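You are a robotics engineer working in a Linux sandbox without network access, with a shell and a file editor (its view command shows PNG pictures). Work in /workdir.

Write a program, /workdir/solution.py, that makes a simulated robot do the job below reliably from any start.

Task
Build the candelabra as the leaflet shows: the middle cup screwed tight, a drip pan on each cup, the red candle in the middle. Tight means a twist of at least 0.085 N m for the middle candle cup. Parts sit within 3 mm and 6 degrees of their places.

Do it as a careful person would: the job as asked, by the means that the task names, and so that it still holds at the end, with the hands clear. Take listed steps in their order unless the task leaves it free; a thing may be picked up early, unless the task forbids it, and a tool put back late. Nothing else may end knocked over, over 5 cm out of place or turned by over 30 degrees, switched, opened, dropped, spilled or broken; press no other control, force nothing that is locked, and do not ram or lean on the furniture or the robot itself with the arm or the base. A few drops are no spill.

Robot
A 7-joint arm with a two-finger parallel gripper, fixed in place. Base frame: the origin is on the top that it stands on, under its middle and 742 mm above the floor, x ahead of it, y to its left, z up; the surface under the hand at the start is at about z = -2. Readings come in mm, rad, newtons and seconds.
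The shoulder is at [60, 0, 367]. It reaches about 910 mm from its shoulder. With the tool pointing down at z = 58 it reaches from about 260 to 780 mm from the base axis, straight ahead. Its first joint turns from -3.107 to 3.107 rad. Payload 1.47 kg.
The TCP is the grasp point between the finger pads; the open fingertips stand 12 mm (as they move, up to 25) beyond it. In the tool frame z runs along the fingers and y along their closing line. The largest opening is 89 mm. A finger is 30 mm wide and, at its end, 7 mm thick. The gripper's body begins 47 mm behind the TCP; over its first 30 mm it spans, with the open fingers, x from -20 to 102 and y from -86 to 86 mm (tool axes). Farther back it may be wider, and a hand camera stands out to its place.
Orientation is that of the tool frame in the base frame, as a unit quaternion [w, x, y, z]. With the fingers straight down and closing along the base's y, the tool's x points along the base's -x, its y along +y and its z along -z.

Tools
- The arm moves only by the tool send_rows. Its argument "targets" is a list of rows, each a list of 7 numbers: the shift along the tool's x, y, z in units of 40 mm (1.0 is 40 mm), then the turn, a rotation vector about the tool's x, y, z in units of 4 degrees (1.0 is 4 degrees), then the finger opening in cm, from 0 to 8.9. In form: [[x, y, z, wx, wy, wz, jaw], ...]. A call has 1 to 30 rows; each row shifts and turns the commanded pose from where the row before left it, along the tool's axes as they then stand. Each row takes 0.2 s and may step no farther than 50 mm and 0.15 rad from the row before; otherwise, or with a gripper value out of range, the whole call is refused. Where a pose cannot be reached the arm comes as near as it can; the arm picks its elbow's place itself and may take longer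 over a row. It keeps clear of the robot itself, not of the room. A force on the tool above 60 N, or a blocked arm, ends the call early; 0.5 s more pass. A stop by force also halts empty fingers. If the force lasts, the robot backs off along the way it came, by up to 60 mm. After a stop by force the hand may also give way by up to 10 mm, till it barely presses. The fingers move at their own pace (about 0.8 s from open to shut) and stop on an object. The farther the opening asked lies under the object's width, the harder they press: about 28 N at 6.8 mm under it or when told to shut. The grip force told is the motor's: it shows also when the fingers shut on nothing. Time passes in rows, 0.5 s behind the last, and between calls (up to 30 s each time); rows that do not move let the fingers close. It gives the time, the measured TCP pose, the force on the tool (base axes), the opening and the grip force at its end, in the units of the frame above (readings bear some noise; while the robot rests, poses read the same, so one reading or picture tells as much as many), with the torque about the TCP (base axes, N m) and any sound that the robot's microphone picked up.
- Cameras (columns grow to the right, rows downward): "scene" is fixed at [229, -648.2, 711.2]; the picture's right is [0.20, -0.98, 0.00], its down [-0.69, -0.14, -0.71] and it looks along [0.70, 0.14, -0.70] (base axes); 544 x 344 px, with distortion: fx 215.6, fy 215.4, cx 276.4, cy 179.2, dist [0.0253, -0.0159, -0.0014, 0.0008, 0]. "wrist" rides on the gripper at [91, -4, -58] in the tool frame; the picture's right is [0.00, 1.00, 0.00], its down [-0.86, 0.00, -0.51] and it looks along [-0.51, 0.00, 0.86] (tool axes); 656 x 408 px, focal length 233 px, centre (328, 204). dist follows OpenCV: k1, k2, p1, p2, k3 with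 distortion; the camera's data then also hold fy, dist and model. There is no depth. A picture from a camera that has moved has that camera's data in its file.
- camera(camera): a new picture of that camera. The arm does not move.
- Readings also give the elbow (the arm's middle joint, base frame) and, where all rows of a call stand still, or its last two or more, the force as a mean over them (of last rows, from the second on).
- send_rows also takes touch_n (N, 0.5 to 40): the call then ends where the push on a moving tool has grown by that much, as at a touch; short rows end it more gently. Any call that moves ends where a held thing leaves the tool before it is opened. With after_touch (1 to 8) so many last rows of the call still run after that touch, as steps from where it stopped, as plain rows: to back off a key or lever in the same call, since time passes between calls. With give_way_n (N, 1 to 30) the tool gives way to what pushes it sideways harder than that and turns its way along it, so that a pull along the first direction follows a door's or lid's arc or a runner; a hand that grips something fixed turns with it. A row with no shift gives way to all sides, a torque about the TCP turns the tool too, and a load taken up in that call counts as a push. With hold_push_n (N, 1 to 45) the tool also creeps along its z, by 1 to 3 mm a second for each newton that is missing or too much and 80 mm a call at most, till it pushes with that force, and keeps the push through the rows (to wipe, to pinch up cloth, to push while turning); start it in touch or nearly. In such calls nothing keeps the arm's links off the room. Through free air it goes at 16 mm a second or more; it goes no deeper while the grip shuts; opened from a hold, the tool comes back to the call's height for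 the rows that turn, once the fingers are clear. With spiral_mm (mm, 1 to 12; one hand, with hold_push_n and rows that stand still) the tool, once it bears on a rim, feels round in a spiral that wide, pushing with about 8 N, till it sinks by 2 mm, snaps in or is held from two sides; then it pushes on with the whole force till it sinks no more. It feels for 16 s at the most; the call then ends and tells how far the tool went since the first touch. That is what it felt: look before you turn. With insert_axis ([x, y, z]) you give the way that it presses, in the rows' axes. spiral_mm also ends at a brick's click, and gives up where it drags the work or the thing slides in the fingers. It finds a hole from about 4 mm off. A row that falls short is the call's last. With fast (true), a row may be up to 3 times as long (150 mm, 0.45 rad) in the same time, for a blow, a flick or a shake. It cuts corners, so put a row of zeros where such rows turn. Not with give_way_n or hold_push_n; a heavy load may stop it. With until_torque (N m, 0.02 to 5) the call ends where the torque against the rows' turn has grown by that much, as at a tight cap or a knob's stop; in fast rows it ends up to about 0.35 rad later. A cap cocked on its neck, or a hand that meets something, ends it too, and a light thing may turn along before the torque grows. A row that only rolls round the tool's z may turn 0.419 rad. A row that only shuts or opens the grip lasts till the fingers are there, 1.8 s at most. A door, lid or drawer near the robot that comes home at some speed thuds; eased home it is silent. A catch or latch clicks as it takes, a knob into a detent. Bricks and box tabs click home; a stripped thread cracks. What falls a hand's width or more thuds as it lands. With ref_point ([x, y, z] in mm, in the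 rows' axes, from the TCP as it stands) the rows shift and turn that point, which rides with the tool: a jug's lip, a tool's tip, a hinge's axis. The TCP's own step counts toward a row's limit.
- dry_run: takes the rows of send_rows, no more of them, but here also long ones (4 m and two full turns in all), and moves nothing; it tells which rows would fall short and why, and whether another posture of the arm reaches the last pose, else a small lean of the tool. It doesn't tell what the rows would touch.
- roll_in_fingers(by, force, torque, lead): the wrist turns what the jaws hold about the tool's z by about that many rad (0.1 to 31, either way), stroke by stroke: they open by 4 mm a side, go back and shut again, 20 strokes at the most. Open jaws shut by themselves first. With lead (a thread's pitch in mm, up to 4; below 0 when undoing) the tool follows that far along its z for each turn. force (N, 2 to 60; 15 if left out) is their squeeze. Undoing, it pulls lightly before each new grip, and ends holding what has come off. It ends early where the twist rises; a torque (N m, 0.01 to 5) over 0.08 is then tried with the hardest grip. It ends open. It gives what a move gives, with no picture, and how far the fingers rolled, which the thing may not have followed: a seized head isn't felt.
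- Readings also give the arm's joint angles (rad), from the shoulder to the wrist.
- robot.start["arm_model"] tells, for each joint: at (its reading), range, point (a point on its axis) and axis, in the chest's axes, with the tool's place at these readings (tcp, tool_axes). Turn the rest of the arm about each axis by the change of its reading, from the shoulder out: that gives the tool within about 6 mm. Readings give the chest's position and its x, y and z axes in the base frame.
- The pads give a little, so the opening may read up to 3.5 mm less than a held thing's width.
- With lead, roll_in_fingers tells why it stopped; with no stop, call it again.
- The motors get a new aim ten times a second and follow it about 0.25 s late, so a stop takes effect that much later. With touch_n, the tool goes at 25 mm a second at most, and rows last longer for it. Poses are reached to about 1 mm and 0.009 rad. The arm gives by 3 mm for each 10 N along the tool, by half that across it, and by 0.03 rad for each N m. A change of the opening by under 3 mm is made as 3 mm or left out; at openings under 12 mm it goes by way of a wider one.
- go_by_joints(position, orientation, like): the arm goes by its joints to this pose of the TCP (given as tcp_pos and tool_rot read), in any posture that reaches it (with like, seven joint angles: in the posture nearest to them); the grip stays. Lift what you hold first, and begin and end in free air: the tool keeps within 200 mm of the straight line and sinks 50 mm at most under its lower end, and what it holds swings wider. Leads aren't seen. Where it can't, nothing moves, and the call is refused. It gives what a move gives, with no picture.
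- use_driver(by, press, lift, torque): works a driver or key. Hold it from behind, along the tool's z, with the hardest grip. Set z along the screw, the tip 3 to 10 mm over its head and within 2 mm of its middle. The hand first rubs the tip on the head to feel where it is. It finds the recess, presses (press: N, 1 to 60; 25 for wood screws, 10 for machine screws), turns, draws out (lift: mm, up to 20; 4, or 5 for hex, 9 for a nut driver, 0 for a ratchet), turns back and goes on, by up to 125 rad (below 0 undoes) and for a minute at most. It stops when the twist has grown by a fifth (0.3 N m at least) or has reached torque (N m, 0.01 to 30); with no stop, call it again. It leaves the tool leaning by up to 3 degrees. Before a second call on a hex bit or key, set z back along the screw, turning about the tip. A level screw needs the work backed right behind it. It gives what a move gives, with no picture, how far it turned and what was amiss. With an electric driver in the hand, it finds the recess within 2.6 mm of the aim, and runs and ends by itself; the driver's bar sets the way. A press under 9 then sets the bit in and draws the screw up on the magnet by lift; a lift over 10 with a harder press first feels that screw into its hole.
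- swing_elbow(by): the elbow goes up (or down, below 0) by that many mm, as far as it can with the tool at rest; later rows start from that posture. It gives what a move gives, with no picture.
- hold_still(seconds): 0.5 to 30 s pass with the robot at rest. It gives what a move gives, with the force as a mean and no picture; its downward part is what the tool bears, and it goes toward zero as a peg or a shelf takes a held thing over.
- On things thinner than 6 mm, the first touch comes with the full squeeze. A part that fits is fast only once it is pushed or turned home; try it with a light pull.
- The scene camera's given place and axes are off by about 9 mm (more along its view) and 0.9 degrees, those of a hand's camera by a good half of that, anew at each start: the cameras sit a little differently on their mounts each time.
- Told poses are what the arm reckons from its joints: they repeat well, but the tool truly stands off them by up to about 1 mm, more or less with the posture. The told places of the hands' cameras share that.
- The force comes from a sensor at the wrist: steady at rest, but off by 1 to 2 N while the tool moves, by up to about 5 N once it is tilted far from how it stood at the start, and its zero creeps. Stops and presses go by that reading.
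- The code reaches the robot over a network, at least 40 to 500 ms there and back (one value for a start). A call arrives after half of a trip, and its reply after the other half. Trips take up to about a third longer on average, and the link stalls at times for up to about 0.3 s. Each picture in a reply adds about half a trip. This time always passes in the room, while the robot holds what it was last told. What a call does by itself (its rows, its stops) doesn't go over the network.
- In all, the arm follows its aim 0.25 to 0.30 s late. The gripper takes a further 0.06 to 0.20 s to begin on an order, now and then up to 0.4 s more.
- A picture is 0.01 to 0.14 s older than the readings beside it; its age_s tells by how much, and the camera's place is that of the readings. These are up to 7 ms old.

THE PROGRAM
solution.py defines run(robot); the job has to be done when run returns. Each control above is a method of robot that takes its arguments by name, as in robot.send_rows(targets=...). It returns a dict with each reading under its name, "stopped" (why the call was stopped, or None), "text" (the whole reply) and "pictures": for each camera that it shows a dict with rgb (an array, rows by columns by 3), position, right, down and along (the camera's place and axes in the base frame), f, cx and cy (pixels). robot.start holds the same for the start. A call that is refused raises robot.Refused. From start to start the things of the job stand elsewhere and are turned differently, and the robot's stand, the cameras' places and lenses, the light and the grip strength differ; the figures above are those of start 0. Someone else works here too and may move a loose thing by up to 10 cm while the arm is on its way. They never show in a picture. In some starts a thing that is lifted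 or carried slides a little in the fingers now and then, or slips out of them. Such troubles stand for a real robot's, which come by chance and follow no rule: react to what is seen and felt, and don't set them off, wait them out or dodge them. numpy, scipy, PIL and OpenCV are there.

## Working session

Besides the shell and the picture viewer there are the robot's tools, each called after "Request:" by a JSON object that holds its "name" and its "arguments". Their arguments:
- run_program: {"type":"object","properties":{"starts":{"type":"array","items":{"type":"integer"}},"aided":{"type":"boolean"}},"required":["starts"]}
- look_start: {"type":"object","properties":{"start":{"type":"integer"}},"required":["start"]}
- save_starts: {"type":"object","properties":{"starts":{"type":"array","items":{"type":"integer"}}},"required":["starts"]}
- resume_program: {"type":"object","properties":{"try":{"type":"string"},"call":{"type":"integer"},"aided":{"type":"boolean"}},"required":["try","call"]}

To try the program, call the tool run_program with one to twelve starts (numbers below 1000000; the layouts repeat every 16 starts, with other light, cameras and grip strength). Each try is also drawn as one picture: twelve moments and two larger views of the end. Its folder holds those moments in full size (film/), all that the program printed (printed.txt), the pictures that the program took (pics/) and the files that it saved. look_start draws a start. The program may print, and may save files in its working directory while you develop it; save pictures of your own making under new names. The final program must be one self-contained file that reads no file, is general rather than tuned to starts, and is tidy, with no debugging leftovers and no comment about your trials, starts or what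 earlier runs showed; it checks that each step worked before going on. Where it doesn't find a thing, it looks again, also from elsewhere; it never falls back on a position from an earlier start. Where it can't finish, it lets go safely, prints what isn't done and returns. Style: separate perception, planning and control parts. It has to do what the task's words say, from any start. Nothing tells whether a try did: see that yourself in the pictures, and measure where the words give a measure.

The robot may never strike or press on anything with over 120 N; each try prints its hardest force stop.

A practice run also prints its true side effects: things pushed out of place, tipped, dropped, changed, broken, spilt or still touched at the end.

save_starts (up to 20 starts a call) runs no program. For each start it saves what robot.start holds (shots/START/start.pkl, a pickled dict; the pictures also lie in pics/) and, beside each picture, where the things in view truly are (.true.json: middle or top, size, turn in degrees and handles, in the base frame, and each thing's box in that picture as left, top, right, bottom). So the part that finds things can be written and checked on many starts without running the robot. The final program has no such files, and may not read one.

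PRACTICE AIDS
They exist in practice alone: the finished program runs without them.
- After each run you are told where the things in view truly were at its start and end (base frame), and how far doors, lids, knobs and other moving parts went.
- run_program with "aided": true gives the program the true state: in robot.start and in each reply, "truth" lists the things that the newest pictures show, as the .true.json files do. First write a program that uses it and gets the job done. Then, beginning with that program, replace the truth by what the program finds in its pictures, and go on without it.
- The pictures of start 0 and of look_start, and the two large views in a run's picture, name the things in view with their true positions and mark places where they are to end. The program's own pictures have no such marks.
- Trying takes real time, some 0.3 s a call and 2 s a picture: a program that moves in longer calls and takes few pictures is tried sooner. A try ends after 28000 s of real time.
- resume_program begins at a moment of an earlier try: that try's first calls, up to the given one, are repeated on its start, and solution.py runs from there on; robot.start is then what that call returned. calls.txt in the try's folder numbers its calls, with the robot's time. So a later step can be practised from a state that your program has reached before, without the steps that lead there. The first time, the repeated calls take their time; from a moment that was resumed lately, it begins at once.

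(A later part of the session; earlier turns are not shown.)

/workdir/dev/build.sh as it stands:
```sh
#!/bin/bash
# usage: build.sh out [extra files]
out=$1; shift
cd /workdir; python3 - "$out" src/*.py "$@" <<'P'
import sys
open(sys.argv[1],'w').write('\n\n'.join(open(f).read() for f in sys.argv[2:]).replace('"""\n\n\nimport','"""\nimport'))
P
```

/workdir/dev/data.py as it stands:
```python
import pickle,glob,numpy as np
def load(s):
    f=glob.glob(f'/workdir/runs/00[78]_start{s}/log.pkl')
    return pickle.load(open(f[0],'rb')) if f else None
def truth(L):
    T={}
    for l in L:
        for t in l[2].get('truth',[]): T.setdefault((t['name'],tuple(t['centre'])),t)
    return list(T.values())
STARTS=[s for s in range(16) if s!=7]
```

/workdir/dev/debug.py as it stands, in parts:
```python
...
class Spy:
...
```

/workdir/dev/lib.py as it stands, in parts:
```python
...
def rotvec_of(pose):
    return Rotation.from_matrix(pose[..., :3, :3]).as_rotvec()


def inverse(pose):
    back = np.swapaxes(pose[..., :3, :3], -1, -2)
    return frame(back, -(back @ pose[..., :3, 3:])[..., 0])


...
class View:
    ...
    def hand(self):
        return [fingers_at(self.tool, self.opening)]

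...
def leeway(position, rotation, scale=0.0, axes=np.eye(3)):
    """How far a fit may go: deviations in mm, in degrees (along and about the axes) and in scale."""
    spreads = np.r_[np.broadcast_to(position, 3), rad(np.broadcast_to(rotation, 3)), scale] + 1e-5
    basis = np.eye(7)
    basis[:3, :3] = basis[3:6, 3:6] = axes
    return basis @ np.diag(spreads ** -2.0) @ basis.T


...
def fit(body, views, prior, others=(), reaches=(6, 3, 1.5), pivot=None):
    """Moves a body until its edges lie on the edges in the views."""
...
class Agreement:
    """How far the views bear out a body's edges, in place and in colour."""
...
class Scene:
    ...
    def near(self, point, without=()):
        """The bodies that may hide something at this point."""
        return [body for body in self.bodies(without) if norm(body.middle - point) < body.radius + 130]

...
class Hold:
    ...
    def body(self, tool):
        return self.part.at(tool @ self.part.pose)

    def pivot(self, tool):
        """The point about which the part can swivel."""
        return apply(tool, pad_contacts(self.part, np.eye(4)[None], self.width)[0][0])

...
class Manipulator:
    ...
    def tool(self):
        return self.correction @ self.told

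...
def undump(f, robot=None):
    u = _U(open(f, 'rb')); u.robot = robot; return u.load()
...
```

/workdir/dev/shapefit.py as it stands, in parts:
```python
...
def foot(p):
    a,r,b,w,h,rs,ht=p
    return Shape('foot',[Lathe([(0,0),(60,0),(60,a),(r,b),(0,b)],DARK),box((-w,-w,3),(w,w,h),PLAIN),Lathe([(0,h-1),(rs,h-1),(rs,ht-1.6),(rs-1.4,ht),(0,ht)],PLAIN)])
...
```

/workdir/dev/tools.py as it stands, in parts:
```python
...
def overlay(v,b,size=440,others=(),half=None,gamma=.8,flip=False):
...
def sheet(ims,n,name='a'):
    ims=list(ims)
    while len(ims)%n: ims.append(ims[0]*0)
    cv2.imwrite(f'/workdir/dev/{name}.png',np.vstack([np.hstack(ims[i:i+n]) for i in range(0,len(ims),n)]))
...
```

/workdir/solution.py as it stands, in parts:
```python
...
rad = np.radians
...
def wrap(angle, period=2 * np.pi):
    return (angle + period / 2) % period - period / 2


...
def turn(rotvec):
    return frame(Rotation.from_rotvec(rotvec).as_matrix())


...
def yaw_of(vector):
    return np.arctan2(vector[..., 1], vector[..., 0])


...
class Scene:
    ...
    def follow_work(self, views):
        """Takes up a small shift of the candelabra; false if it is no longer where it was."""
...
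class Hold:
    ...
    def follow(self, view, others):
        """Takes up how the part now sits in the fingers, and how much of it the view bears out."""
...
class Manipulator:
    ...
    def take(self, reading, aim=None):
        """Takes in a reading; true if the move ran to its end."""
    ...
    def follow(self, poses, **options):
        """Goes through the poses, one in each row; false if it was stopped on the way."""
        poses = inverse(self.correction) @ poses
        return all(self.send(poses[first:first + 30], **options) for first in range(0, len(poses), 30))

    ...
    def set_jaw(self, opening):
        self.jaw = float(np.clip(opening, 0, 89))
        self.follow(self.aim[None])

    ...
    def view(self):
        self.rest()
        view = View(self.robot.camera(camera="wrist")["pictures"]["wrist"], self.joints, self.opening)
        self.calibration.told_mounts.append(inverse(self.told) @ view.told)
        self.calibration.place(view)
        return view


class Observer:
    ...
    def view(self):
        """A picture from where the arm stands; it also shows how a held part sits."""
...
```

View /workdir/dev/a.png

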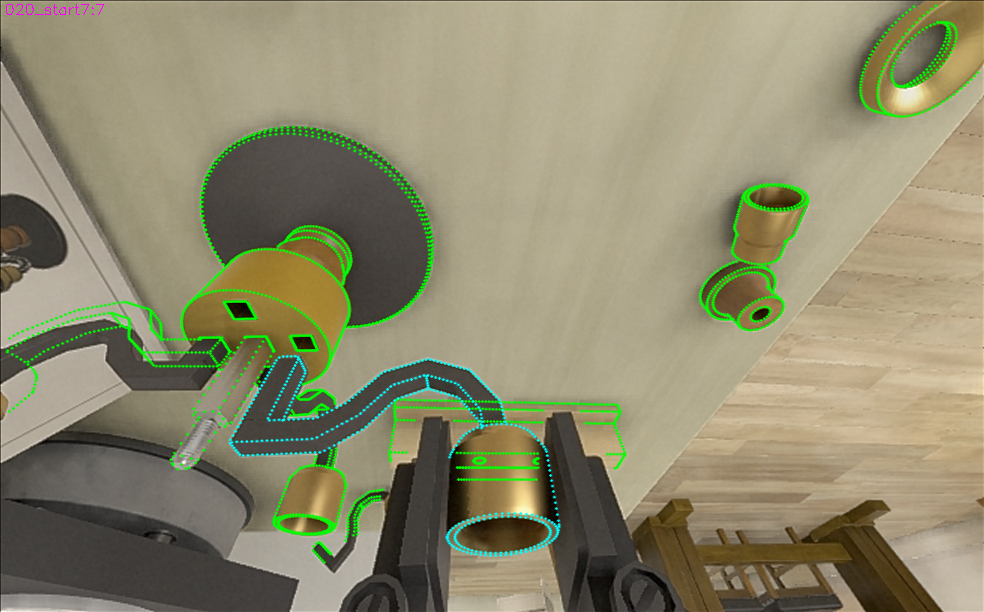

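```bash
cd /workdir && cat dev/vv.py dev/tools.py; sed -n '/^def leeway/,$p' src/30_view.py
```

```text
import sys;sys.path.insert(0,'/workdir/dev')
from tools import *
# usage: vv.py run:view[,view..] ... [-z half]  draws the model over logged views
ims=[];args=sys.argv[1:];half=None;raw='-r' in args
if raw: args.remove('-r')
if '-z' in args: i=args.index('-z');half=float(args[i+1]);del args[i:i+2]
for a in args:
    r,ns=a.split(':')
    for n in ns.split(','):
        v,S,h,T=undump(f'/workdir/runs/{r}/v/{n}.pkl')
        hand=v.hand[:1];bs=[b for b in S.bodies(S.screens)]+([h.body(v.tool)] if h else []);v.hand=hand
        if half:
            c=v.project(h.body(v.tool).middle) if h else v.centre;size=(500,500);k=250/half
        else: c=v.centre;size=(984,612);k=1.5
        M=np.c_[np.eye(2)*k,np.array(size)/2-k*c]
        im=cv2.warpAffine((255*(v.rgb[:,:,::-1]/255.)**.75).astype(np.uint8),M,size,flags=cv2.INTER_CUBIC)
        for b in ([] if raw else bs):
            o=Outline(v,b,[x for x in bs if x is not b and norm(x.middle-b.middle)<200])
            for p in o.pixels: cv2.circle(im,tuple(((p*k+M[:,2])*16).astype(int)),12,(255,255,0) if h and b is bs[-1] else (0,255,0),-1,cv2.LINE_AA,4)
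        cv2.putText(im,f'{r}:{n}',(4,14),0,.5,(255,0,255),1);ims.append(im)
sheet(ims,min(len(ims),3 if half else 2))
import sys,os,time;sys.path.insert(0,'/workdir/dev')
os.environ['OPENBLAS_NUM_THREADS']='1'
from data import *
from lib import *
import lib
np.set_printoptions(suppress=True,linewidth=170,precision=2)
def start(s): return pickle.load(open(f'/workdir/shots/{s%16}/start.pkl','rb'))
def rawviews(s,L=None):
    L=L or load(s);cal=Calibration(Kinematics(start(s)));V=[]
    for l in L:
        if 'wrist' not in l[2]['pictures']: continue
        v=View(l[2]['pictures']['wrist'],np.array(l[1]['joint angles']),l[1]['gripper_width']);v.tag=l[0];v.truth=l[2].get('truth')
        cal.told_mounts.append(inverse(told_tool(l[1]))@v.told);V.append(v)
    for v in V: cal.place(v)
    return V,cal
def views(s,L=None):
    V,cal=rawviews(s,L);c=pickle.load(open('/workdir/dev/cal.pkl','rb'))[s];cal.errors=c['errors']
    for v in V: cal.place(v);v.set_table_colour(c['colour'])
    return V
def overlay(v,b,size=440,others=(),half=None,gamma=.8,flip=False):
    bs=b if isinstance(b,list) else [b]
    O=[Outline(v,b,others) for b in bs];px=np.vstack([o.pixels for o in O])
    if not len(px): return np.zeros((size,size,3),np.uint8)
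    c=(px.min(0)+px.max(0))/2;h=half or np.ptp(px,axis=0).max()/2+5;k=size/2/h*(-1 if flip else 1)
    im=cv2.warpAffine((255*(v.rgb[:,:,::-1]/255.)**gamma).astype(np.uint8),np.c_[np.eye(2)*k,size/2-k*c],(size,size),flags=cv2.INTER_CUBIC)
    for o in O:
        for p,ct in zip(o.pixels,o.contour): cv2.circle(im,tuple((((p-c)*k+size/2)*16).astype(int)),16,(0,255,0) if ct else (255,255,0),-1,cv2.LINE_AA,4)
    return im
def whole(v,bs,k=1):
    im=cv2.resize(v.rgb[:,:,::-1],None,fx=k,fy=k,interpolation=cv2.INTER_CUBIC)
    for b in bs:
        if all(s.colour is None for s in b.shape.solids):
            sh=Shape('x',[s.placed(np.eye(4)) for s in b.shape.solids])
            for s in sh.solids: s.colour=PLAIN
            b=Body(sh,b.pose,b.scale)
        o=Outline(v,b,())
        for p in o.pixels: im[int((p[1]+.5)*k),int((p[0]+.5)*k)]=(255,0,0)
    return im
def sheet(ims,n,name='a'):
    ims=list(ims)
    while len(ims)%n: ims.append(ims[0]*0)
    cv2.imwrite(f'/workdir/dev/{name}.png',np.vstack([np.hstack(ims[i:i+n]) for i in range(0,len(ims),n)]))
def pmap(f,xs):
    import multiprocessing as mp
    with mp.Pool(2) as p: return p.map(f,xs,1)
def topdown(S,extra=(),k=.55):
    im=np.full((int(1300*k),int(1100*k),3),255,np.uint8)
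    def pts(P,c):
        for p in P: cv2.circle(im,(int((p[0]+100)*k),int((650-p[1])*k)),0,c,-1)
    for b in S.bodies(): pts(b.surface,{ARM:(0,0,0),PAN:(0,160,220),CUP:(255,0,255),GREEN_CANDLE:(0,160,0),RED_CANDLE:(0,0,255),FOOT:(255,0,0)}.get(b.shape,(130,130,130)))
    for c in S.clutter: pts(c.tree.data,(0,0,255))
    for e in extra: pts(e,(200,200,0))
    return im
def leeway(position, rotation, scale=0.0, axes=np.eye(3)):
    """How far a fit may go: deviations in mm, in degrees (along and about the axes) and in scale."""
    spreads = np.r_[np.broadcast_to(position, 3), rad(np.broadcast_to(rotation, 3)), scale] + 1e-5
    basis = np.eye(7)
    basis[:3, :3] = basis[3:6, 3:6] = axes
    return basis @ np.diag(spreads ** -2.0) @ basis.T


EDGE_NOISE = 1.2


def fit(body, views, prior, others=(), reaches=(6, 3, 1.5), pivot=None):
    """Moves a body until its edges lie on the edges in the views."""
    pivot = body.middle if pivot is None else pivot
    total = np.zeros(7)
    for reach in reaches if views else ():
        outlines = [Outline(view, body, others) for view in views]
        slopes = np.vstack([o.slopes(pivot) for o in outlines])
        offsets, weights = joined([o.match(reach) for o in outlines])
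        if reach > 3:
            weights = weights * np.concatenate([o.contour for o in outlines])
        step = np.zeros(7)
        for tolerance in np.geomspace(reach, max(reach / 4, 0.45), 8):
            trust = weights / (1 + ((offsets - slopes @ step) / tolerance) ** 2) ** 2 / EDGE_NOISE ** 2
            weighted = slopes.T * trust
            step = np.linalg.solve(weighted @ slopes + prior, weighted @ offsets - prior @ total)
        total += step
        pose = shift(step[6] * (body.position - pivot)) @ body.pose
        body = Body(body.shape, shift(step[:3]) @ turned_about(pose, step[3:6], pivot), body.scale * (1 + step[6]))
        pivot = pivot + step[:3]
    return body


class Agreement:
    """How far the views bear out a body's edges, in place and in colour."""

    def __init__(self, body, views, others=(), tolerance=1.0):
        self.borne = self.seen = 0.0
        for view in views:
            outline = Outline(view, body, others)
            offsets, weights = outline.match(2 * tolerance)
            inside = view.colour_at(outline.pixels - 2 * outline.normals, outline.colour)
            inside = np.where(outline.colour == PLAIN, 1, ramp(inside, -0.08, 0.3))
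            value = np.where(outline.contour, 1.0, 0.4)
            self.borne += (value * inside * ramp(weights, 0, 0.2) * np.exp(-0.5 * (offsets / tolerance) ** 2)).sum()
            self.seen += value.sum()
        self.share = self.borne / (self.seen + 5)
        self.evidence = self.borne - 0.6 * self.seen
```

```bash
cd /workdir && cat > dev/t15.py <<'E'
from tools import *
ims=[]
for run,ns in (('020_start7',(4,6,10,30)),('019_start7',(4,6,10,20))):
  for n in ns:
    v,S,h,T=undump(f'/workdir/runs/{run}/v/{n}.pkl');v.hand=v.hand[:1]
    b=h.body(v.tool);o=S.near(v.tool[:3,3])
    line=f'{run} {n} share {Agreement(b,[v],o).share:.2f}'
    for name,pr in (('rot',leeway((1,.1,1),3,axes=v.tool[:3,:3])),('all',leeway(1,3))):
        f=b
        for _ in range(2): f=fit(f,[v],pr,o,(3,1.5,1.5),h.pivot(v.tool))
        d=inverse(b.pose)@f.pose; line+=f' | {name} {Agreement(f,[v],o).share:.2f} tip {d[:3,3]} rot {np.degrees(rotvec_of(d))}'
    print(line)
    if n==4: ims.append(overlay(v,b,700,o))
sheet(ims,2)
E
timeout 100 python3 dev/t15.py
```

```text
020_start7 4 share 0.79 | rot 0.80 tip [ 0.04 -0.03 -0.04] rot [-0.04 -0.11  0.11] | all 0.80 tip [ 0.02 -0.09 -0.08] rot [-0.01 -0.14  0.19]
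020_start7 6 share 0.75 | rot 0.76 tip [-0.09 -0.05 -0.03] rot [ 0.1   0.06 -0.03] | all 0.76 tip [-0.01 -0.1  -0.05] rot [-0.01 -0.14  0.18]
020_start7 10 share 0.74 | rot 0.74 tip [-0.03 -0.03 -0.  ] rot [ 0.02  0.03 -0.01] | all 0.74 tip [-0.04 -0.04 -0.01] rot [0.04 0.02 0.01]
020_start7 30 share 0.74 | rot 0.74 tip [-0.02 -0.   -0.01] rot [ 0.03  0.01 -0.02] | all 0.74 tip [-0.02 -0.   -0.01] rot [ 0.03  0.01 -0.01]
019_start7 4 share 0.84 | rot 0.84 tip [ 0.11 -0.03 -0.13] rot [ 0.06 -0.1   0.07] | all 0.85 tip [ 0.13 -0.15 -0.14] rot [ 0.04 -0.12  0.15]
019_start7 6 share 0.84 | rot 0.84 tip [ 0.02 -0.01 -0.02] rot [ 0.07 -0.02  0.06] | all 0.84 tip [ 0.02 -0.01 -0.03] rot [ 0.06 -0.02  0.05]
019_start7 10 share 0.86 | rot 0.86 tip [ 0.01 -0.   -0.02] rot [ 0.06 -0.01  0.05] | all 0.86 tip [0. 0. 0.] rot [0.06 0.   0.05]
019_start7 20 share 0.84 | rot 0.84 tip [-0.01 -0.01  0.02] rot [0.06 0.02 0.05] | all 0.85 tip [-0.01 -0.13  0.03] rot [0.07 0.02 0.15]
```

View /workdir/dev/a.png

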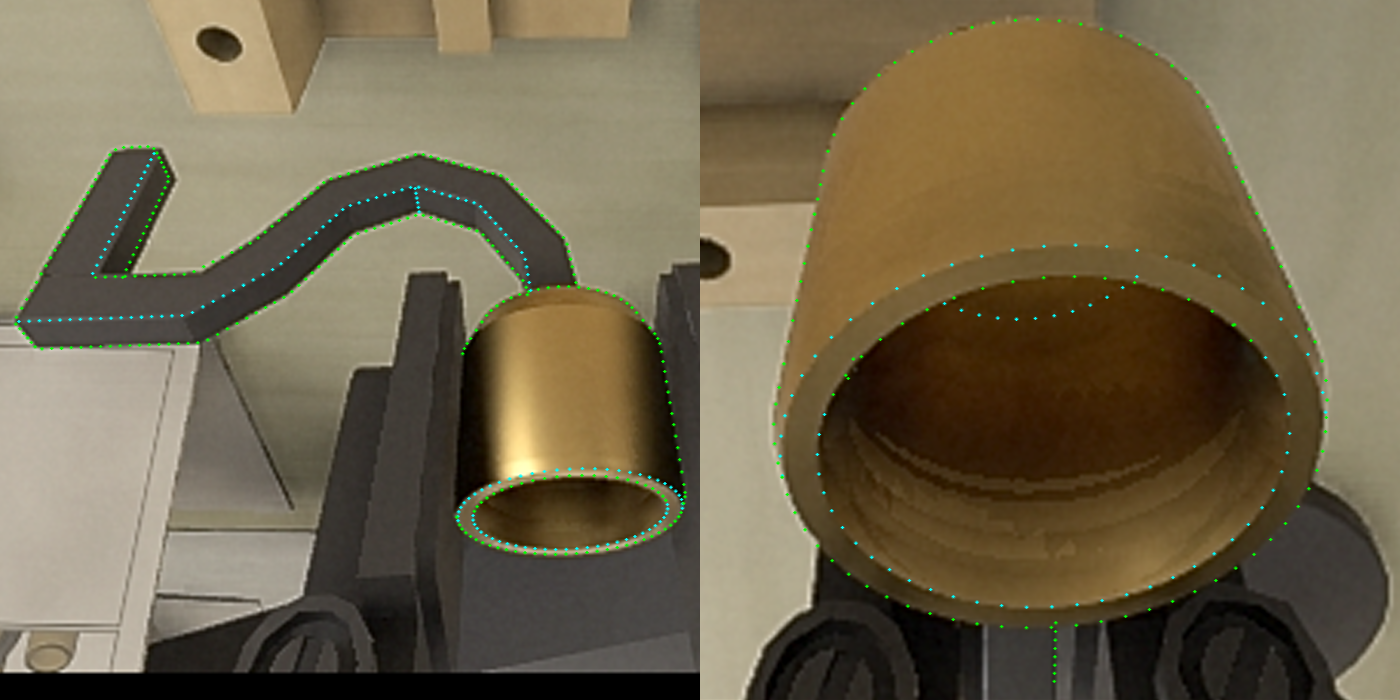

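```bash
cd /workdir
cat > dev/e10.py <<'E'
def run(robot):
    r = Spy(robot); b = undump('/workdir/runs/012_start11/v/state395.pkl', r); arm, S, ob = b.arm, b.scene, b.observer
    arm.hold = None; arm.take(r.hold_still(seconds=0.5)); arm.jaw = 42; b.planner.shunned = []
    def tz(): return np.mean([r.hold_still(seconds=0.5)['torque'][2] for _ in range(3)])
    def yaw(): S.follow_work([ob.view()]); return np.degrees(yaw_of(S.foot.pose[:3, 0]))
    print('free', [r.hold_still(seconds=0.5)['torque'][2] for _ in range(8)], yaw())
    arm.set_jaw(20); y0 = yaw_of(arm.tool[:3, 0])
    for k in range(14):
        arm.follow((arm.aim @ turn(rad(1 if k < 8 else 3) * Z))[None])
        print(f'{np.degrees(wrap(yaw_of(arm.tool[:3, 0]) - y0)):.1f} deg {tz():.3f} Nm foot {yaw():.1f}', arm.reading.get('sound', ''))
    arm.set_jaw(42); print(tz())
E
dev/build.sh solution.py dev/debug.py dev/e10.py; python3 -c "import solution"
```

```text
(no output)
```

Request:
{"name": "resume_program", "arguments": {"try": "012_start11", "call": 385, "aided": true}}

```text
start 11: the program ran to its end; ended at 836 s after 100 calls; force stops 0; side effects: the hand isn't clear of candle cup; picture: runs/021_start11/film.png
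truly, at the start (base frame, mm): candelabra foot middle [455.0, -108.0, 68.0], turned -135.0 degrees; wooden column middle [624.0, -30.0, 20.0], turned 140.0 degrees; brass hub middle [558.0, 27.0, 14.0], turned 150.0 degrees; candle arm middle [716.0, -230.0, 33.0], turned 175.0 degrees; candle arm middle [826.0, -216.0, 30.0], turned 121.0 degrees; candle arm middle [692.0, -373.0, 30.0], turned -174.0 degrees; candle arm middle [540.0, -376.0, 30.0], turned 95.0 degrees; flanged wooden collar middle [499.0, -297.0, 14.0], turned 161.0 degrees; drip pan middle [413.0, 52.0, 7.0], turned -5.0 degrees; green candle middle [292.0, 25.0, 59.0], turned 105.0 degrees; drip pan middle [454.0, 219.0, 7.0], turned 124.0 degrees; green candle middle [236.0, 97.0, 59.0], turned 180.0 degrees; drip pan middle [389.0, 270.0, 7.0], turned -79.0 degrees; green candle middle [208.0, 133.0, 59.0], turned -37.0 degrees; drip pan middle [450.0, 136.0, 7.0], turned 20.0 degrees; green candle middle [319.0, -11.0, 59.0], turned -118.0 degrees
truly, at the end (base frame, mm): candelabra foot middle [452.0, -107.0, 68.0], turned -136.0 degrees; wooden column middle [453.0, -107.0, 36.0], turned 34.0 degrees; brass hub middle [452.0, -107.0, 71.0], turned -136.0 degrees; candle arm middle [496.0, -66.0, 87.0], turned 44.0 degrees; candle arm middle [411.0, -64.0, 87.0], turned 134.0 degrees; candle arm middle [409.0, -148.0, 89.0], turned -136.0 degrees; candle arm middle [494.0, -150.0, 89.0], turned -46.0 degrees; flanged wooden collar middle [453.0, -107.0, 109.0], turned 148.0 degrees; drip pan middle [413.0, 52.0, 7.0], turned -5.0 degrees; green candle middle [292.0, 25.0, 59.0], turned 105.0 degrees; drip pan middle [454.0, 219.0, 7.0], turned 124.0 degrees; green candle middle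 [236.0, 97.0, 59.0], turned 180.0 degrees; drip pan middle [389.0, 270.0, 7.0], turned -79.0 degrees; green candle middle [208.0, 133.0, 59.0], turned -37.0 degrees; drip pan middle [450.0, 136.0, 7.0], turned 20.0 degrees; green candle middle [319.0, -11.0, 59.0], turned -118.0 degrees
free [0.01, 0.01, 0.02, 0.01, 0.01, 0.01, 0.01, 0.01] 43.654142647850136
-0.7 deg 0.107 Nm foot 43.6 
-1.6 deg 0.213 Nm foot 43.6 
-2.7 deg 0.243 Nm foot 43.5 
-3.8 deg 0.217 Nm foot 43.5 
-4.4 deg 0.227 Nm foot 43.5 
-5.6 deg 0.197 Nm foot 43.4 
-6.7 deg 0.203 Nm foot 43.4 
-7.9 deg 0.190 Nm foot 43.3 
-10.6 deg 0.153 Nm foot 43.3 
-13.8 deg 0.090 Nm foot 43.3 
-17.0 deg 0.093 Nm foot 43.3 
-19.9 deg 0.010 Nm foot 43.3 
-22.5 deg 0.227 Nm foot 43.2 
-25.2 deg 0.367 Nm foot 43.1 
0.01
```

```bash
cd /workdir
grep -c -i "sound\|crack\|thud" runs/021_start11/log.txt; grep -h -o -i "{'[a-z ]*sound[^}]*}\|{'heard[^}]*}" runs/*/log.txt | sort | uniq -c; grep -h -o "stopped[^{]*" runs/*/log.txt | sed 's/[0-9]\+/N/g' | cut -c1-120 | sort | uniq -c | sort -rn | head; cat src/54_handler.py | sed -n 1,16p; cat old/54_builder.py | sed -n '/def advance/,$p'; cat dev/e7.py
```

```text
0
    415 stopped in row N: TOUCH's line, as far along as the tool got  
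      2 stopped in row N: the force on the tool changed by as much as was asked; the commanded pose now lies on the row's line, 
      2 stopped in row N: it sank and bears again, or is held from two sides; the commanded pose is now the measured one 
      2 stopped in row N: it sank and bears again, or is held from two sides; the commanded pose is now the measured one
      2 stopped in row N': "the force on the tool changed by as much as was asked; the commanded pose now lies on the row's line
      1 stopped: the twist at the wrist rose to the torque asked for
def ring_of_nudges(radius, count):
    """Sideways shifts all round, those along the part's x axis first."""
    return list(shift(radius * heading(np.array(sorted(wrap(np.arange(count) * 2 * np.pi / count), key=abs)))))


class Handler:
    """The things that the hand does with a part."""

    LIGHT, GENTLE, FIRM = 1.5, 2.8, 6.0
    SQUEEZE = 9.0
    TIGHTENING = 1.6 * TIGHT
    SHIFTS = ring_of_nudges(1.4, 6) + ring_of_nudges(2.8, 8)
    TWISTS = list(turn(np.outer(rad([3, -3, 6, -6, 9, -9]), Z)))
    WIGGLES = [*turn(rad(2) * np.array([Y, -Y, X, -X, Z, -Z])), *ring_of_nudges(0.8, 4)]

    def __init__(self, observer):
    def advance(self, seats):
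        scene = self.scene
        if not self.arm.hold:
            part = max((body for body in scene.loose if body.shape is seats[0].shape),
                       key=lambda body: self.planner.kinematics.radius(body.middle))
            self.arm.set_jaw(89)
            part = self.observer.inspect(part)
            part = scene.replace(part, self.planner.squared_up(part))
            pick = self.planner.pick(part, self.planner.seat_goals(seats)) or self.planner.pick_to_put_down(part)
            self.grasp(part, pick)
            if not pick.goals.seats:
                return self.put_down(pick.goals)
        self.insert(seats)
def run(robot):
    b = Builder(Spy(robot))
    try:
        b.observer.survey(); b.observer.measure_foot()
        for i in range(24):
            if not b.scene.open_seats(): break
            try: b.advance(b.scene.open_seats())
            except Setback as e:
                if 'candelabra' not in str(e): raise
    except Exception as e:
        log(traceback.format_exc()); print(repr(e)); dump(b, f'v/state{D.calls}.pkl')
    print(len(b.scene.mounted), 'mounted', time.time() - D.t0, time.process_time())
```

```bash
cd /workdir && grep -n "^def \|^class \|    def " src/20_solids.py src/34_search.py src/40_kinematics.py src/30_view.py | cut -d: -f3- | tr '\n' ';' | sed 's/    def //g'; echo; sed -n '/^def dark_discs/,/^def find_rack/p' src/34_search.py; sed -n '/^def coloured_spots/,$p' src/34_search.py
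```

```text
class Solid:;__init__(self, outline, colour=None, pose=np.eye(4)):;placed(self, pose):;section(self):;distance_table(self):;section_distance(self, u, v):;side_samples(self, spacing):;crossed(self, origins, directions, near, far, depth):;def spread(counts):;def visible_corners(points, tangents, face_a, face_b, bends, eye):;def joined(groups):;class Lathe(Solid):;__init__(self, *args):;section(self):;distance(self, points):;swept(flat, yaw):;surface(self, spacing):;edges(self, eye, spacing):;class Prism(Solid):;__init__(self, outline, width, *args):;distance(self, points):;swept(flat, y=0.0):;surface(self, spacing):;edges(self, eye, spacing):;class Mark(Solid):;edges(self, eye, spacing):;def box(low, high, colour=None):;class Grip:;__init__(self, place, width, cost, is_round=False):;class Shape:;__init__(self, name, solids, marks=(), rests=(), grips=(), folds=ROUND):;bounds(self):;surface(self):;middle(self):;height(self):;class Body:;__init__(self, shape, pose=np.eye(4), scale=1.0):;at(self, pose):;point(self, local):;position(self):;axis(self):;middle(self):;radius(self):;surface(self):;local(self, solid, points):;distance(self, points):;crossed(self, origins, directions, near, far, depth):;edges(self, eye, spacing):;def compound(name, bodies, pose):;class Volume:;__init__(self, views, centre, half, heights, cell, screens=(), picture=lambda view: view.colours):;blobs(self, values, inner, outer):;peaks(self, values, least, apart):;def best_views(views, point, count, screens=()):;merit(view):;def likeliest(bodies, views, others, least):;def leaflet_faces(pose, across, views):;def print_agreement(pose, views):;def leaflet_between_sides(pose, views):;def find_leaflets(points, views):;def dark_discs(views, centre, half, height, screens):;def find_foot(views, screens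):;def refine_foot(foot, views):;def table_colour_round(foot, views):;def find_rack(views, foot, screens):;class Identifier:;__init__(self, views, foot, screens):;colour_scores(self, shape, poses, views):;climb(self, shape, poses, spot, views, freedom):;guesses(self, shape, spot, views, unusual):;supported(self, body, others):;identify(self, spot, shapes, others):;def turned_to_sockets(hub, views):;def coloured_spots(views, centre, half, foot, screens):;def find_block(candles, views, foot, screens):;def enclosure(points):;def find_clutter(views, foot, screens, known):;def leaning(azimuth, lean, roll=0.0):;class Kinematics:;__init__(self, start):;azimuth(self, point):;radius(self, point):;within_reach(self, tools):;links(self, joints):;forward(self, joints):;between(start, goal):;jacobians(self, links):;first_guess(self, poses):;solve(self, poses, joints=None, rounds=16):;strain(self, joints):;balls(self, joints):;class View:;__init__(self, picture, joints, opening):;eye(self):;hand(self):;project(self, points):;directions(self, pixels):;frames(self, pixels, border=3):;millimetres_per_pixel(self, point):;hidden(self, points, bodies, depth=0.3):;uncovered(self, bodies):;clear(self):;image(self):;features(self):;set_table_colour(self, colour):;colours(self):;colour_at(self, pixels, colour):;def sample(image, pixels):;class Outline:;__init__(self, view, body, others, spacing=2.0):;match(self, reach):;slopes(self, pivot):;def leeway(position, rotation, scale=0.0, axes=np.eye(3)):;def fit(body, views, prior, others=(), reaches=(6, 3, 1.5), pivot=None):;class Agreement:;__init__(self, body, views, others=(), tolerance=1.0):;
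def dark_discs(views, centre, half, height, screens):
    """Places on the table that are dark over about the foot's width, and not beyond."""
    volume = Volume(views, centre, half, [height + FOOT_RIM], 5, screens)
    radius = 5 * norm(grid(*[np.arange(-17, 18)] * 2), axis=1).reshape(35, 35)
    inner, ring = radius < 55, (radius > 70) & (radius < 85)
    response = cv2.filter2D(volume.mean[:, :, 0, DARK], -1, inner / inner.sum() - ring / ring.sum())
    return volume.peaks(response[..., None], 0.3, 50)[:4] - FOOT_RIM * Z


def find_foot(views, screens):
    """The foot, and with it the table's height and the kit's scale."""
    for spot in dark_discs(views, (400, 0), 750, 0, screens):
        near = best_views(views, spot + 60 * Z, 6, screens)
        foot = fit(Body(FOOT, shift(spot)), near, leeway(15, 0, 0.1), screens, (10, 6, 4, 2, 1.5))
        if len(near) > 1 and abs(foot.position[2]) < 25 and 0.8 < foot.scale < 1.3:
            if Agreement(foot, near, screens).share > 0.55:
                return foot
    return None


def refine_foot(foot, views):
    """The foot with the turn of its square stem, from close views."""
    foot = fit(foot, views, leeway(3, 0, 0.02))
    stem = Shape("stem", FOOT.solids[1:])
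    tries = [fit(Body(stem, foot.pose @ turn(rad(yaw) * Z), foot.scale), views, leeway((0.3, 0.3, 0), (0, 0, 20)),
                 reaches=(3, 2, 1.5, 1.5)) for yaw in range(0, 90, 15)]
    stem = max(tries, key=lambda body: Agreement(body, views, tolerance=0.5).share)
    return fit(foot.at(stem.pose), views, leeway(1, (0, 0, 2), 0.01), reaches=(1.5, 1.5))


def table_colour_round(foot, views):
    ring = foot.point(90 * heading(np.linspace(0, 2 * np.pi, 60)))
    return np.median(np.vstack([sample(view.image, view.project(ring))[sample(view.clear, view.project(ring)) > 0]
                                for view in views]), 0)


def find_rack(views, foot, screens):
def coloured_spots(views, centre, half, foot, screens):
    """Places where something of a part's size and colour is, each with the parts that it could be."""
    volume = Volume(views, centre, half, foot.position[2] + np.arange(8, 110, 8), 5, screens)
    for colour, shapes in ((GREEN, [GREEN_CANDLE]), (RED, [RED_CANDLE]), (WARM, [HUB, COLUMN, COLLAR, PAN, CUP, ARM])):
        for spot in volume.peaks(volume.blobs(volume.agreed[..., colour], 10, 25), 0.09, 20)[:30]:
            yield spot, shapes


def find_block(candles, views, foot, screens):
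    """The block in which these upright candles stand."""
    blocks = []
    feet = np.array([[*candle.middle[:2], foot.position[2]] for candle in candles])
    for a, b in itertools.combinations(feet, 2):
        for hole in BLOCK_HOLES:
            block = Body(BLOCK, shift(a) @ turn(yaw_of(b - a) * Z) @ shift(-foot.scale * hole[0] * X), foot.scale)
            filled = (cKDTree(block.point(BLOCK_HOLES)).query(feet)[0] < 9).sum()
            blocks.append((filled + norm(b - a) / 1000, block))
    most = max([2] + [filled for filled, _ in blocks])
    return likeliest([block for filled, block in blocks if filled == most], views, [*screens, *candles], 0)


def enclosure(points):
    """An upright prism round a cloud of points."""
    points = (points[:, None] + grid(*[(-6, 6)] * 3)).reshape(-1, 3)
    outline = cv2.convexHull(points[:, :2].astype(np.float32))[:, 0]
    return Body(Shape("clutter", [Prism(outline, 2 * points[:, 2].max(), None, turn(-np.pi / 2 * X))]))


def find_clutter(views, foot, screens, known):
    """The strongly coloured things that are no parts of the kit."""
    volume = Volume(views, foot.position, 650, foot.position[2] + np.arange(10, 101, 10), 10, screens)
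    solid = volume.agreed[..., WARM:].max(-1) > 0.55
    points = volume.points[solid]
    solid[solid] = cKDTree(np.vstack([body.surface[:, :2] for body in known])).query(points[:, :2])[0] > 15
    labels, count = ndimage.label(solid, np.ones((3, 3, 3)))
    clouds = (volume.points[labels == label + 1] for label in range(count))
    return [enclosure(cloud) for cloud in clouds if len(cloud) > 60]
```

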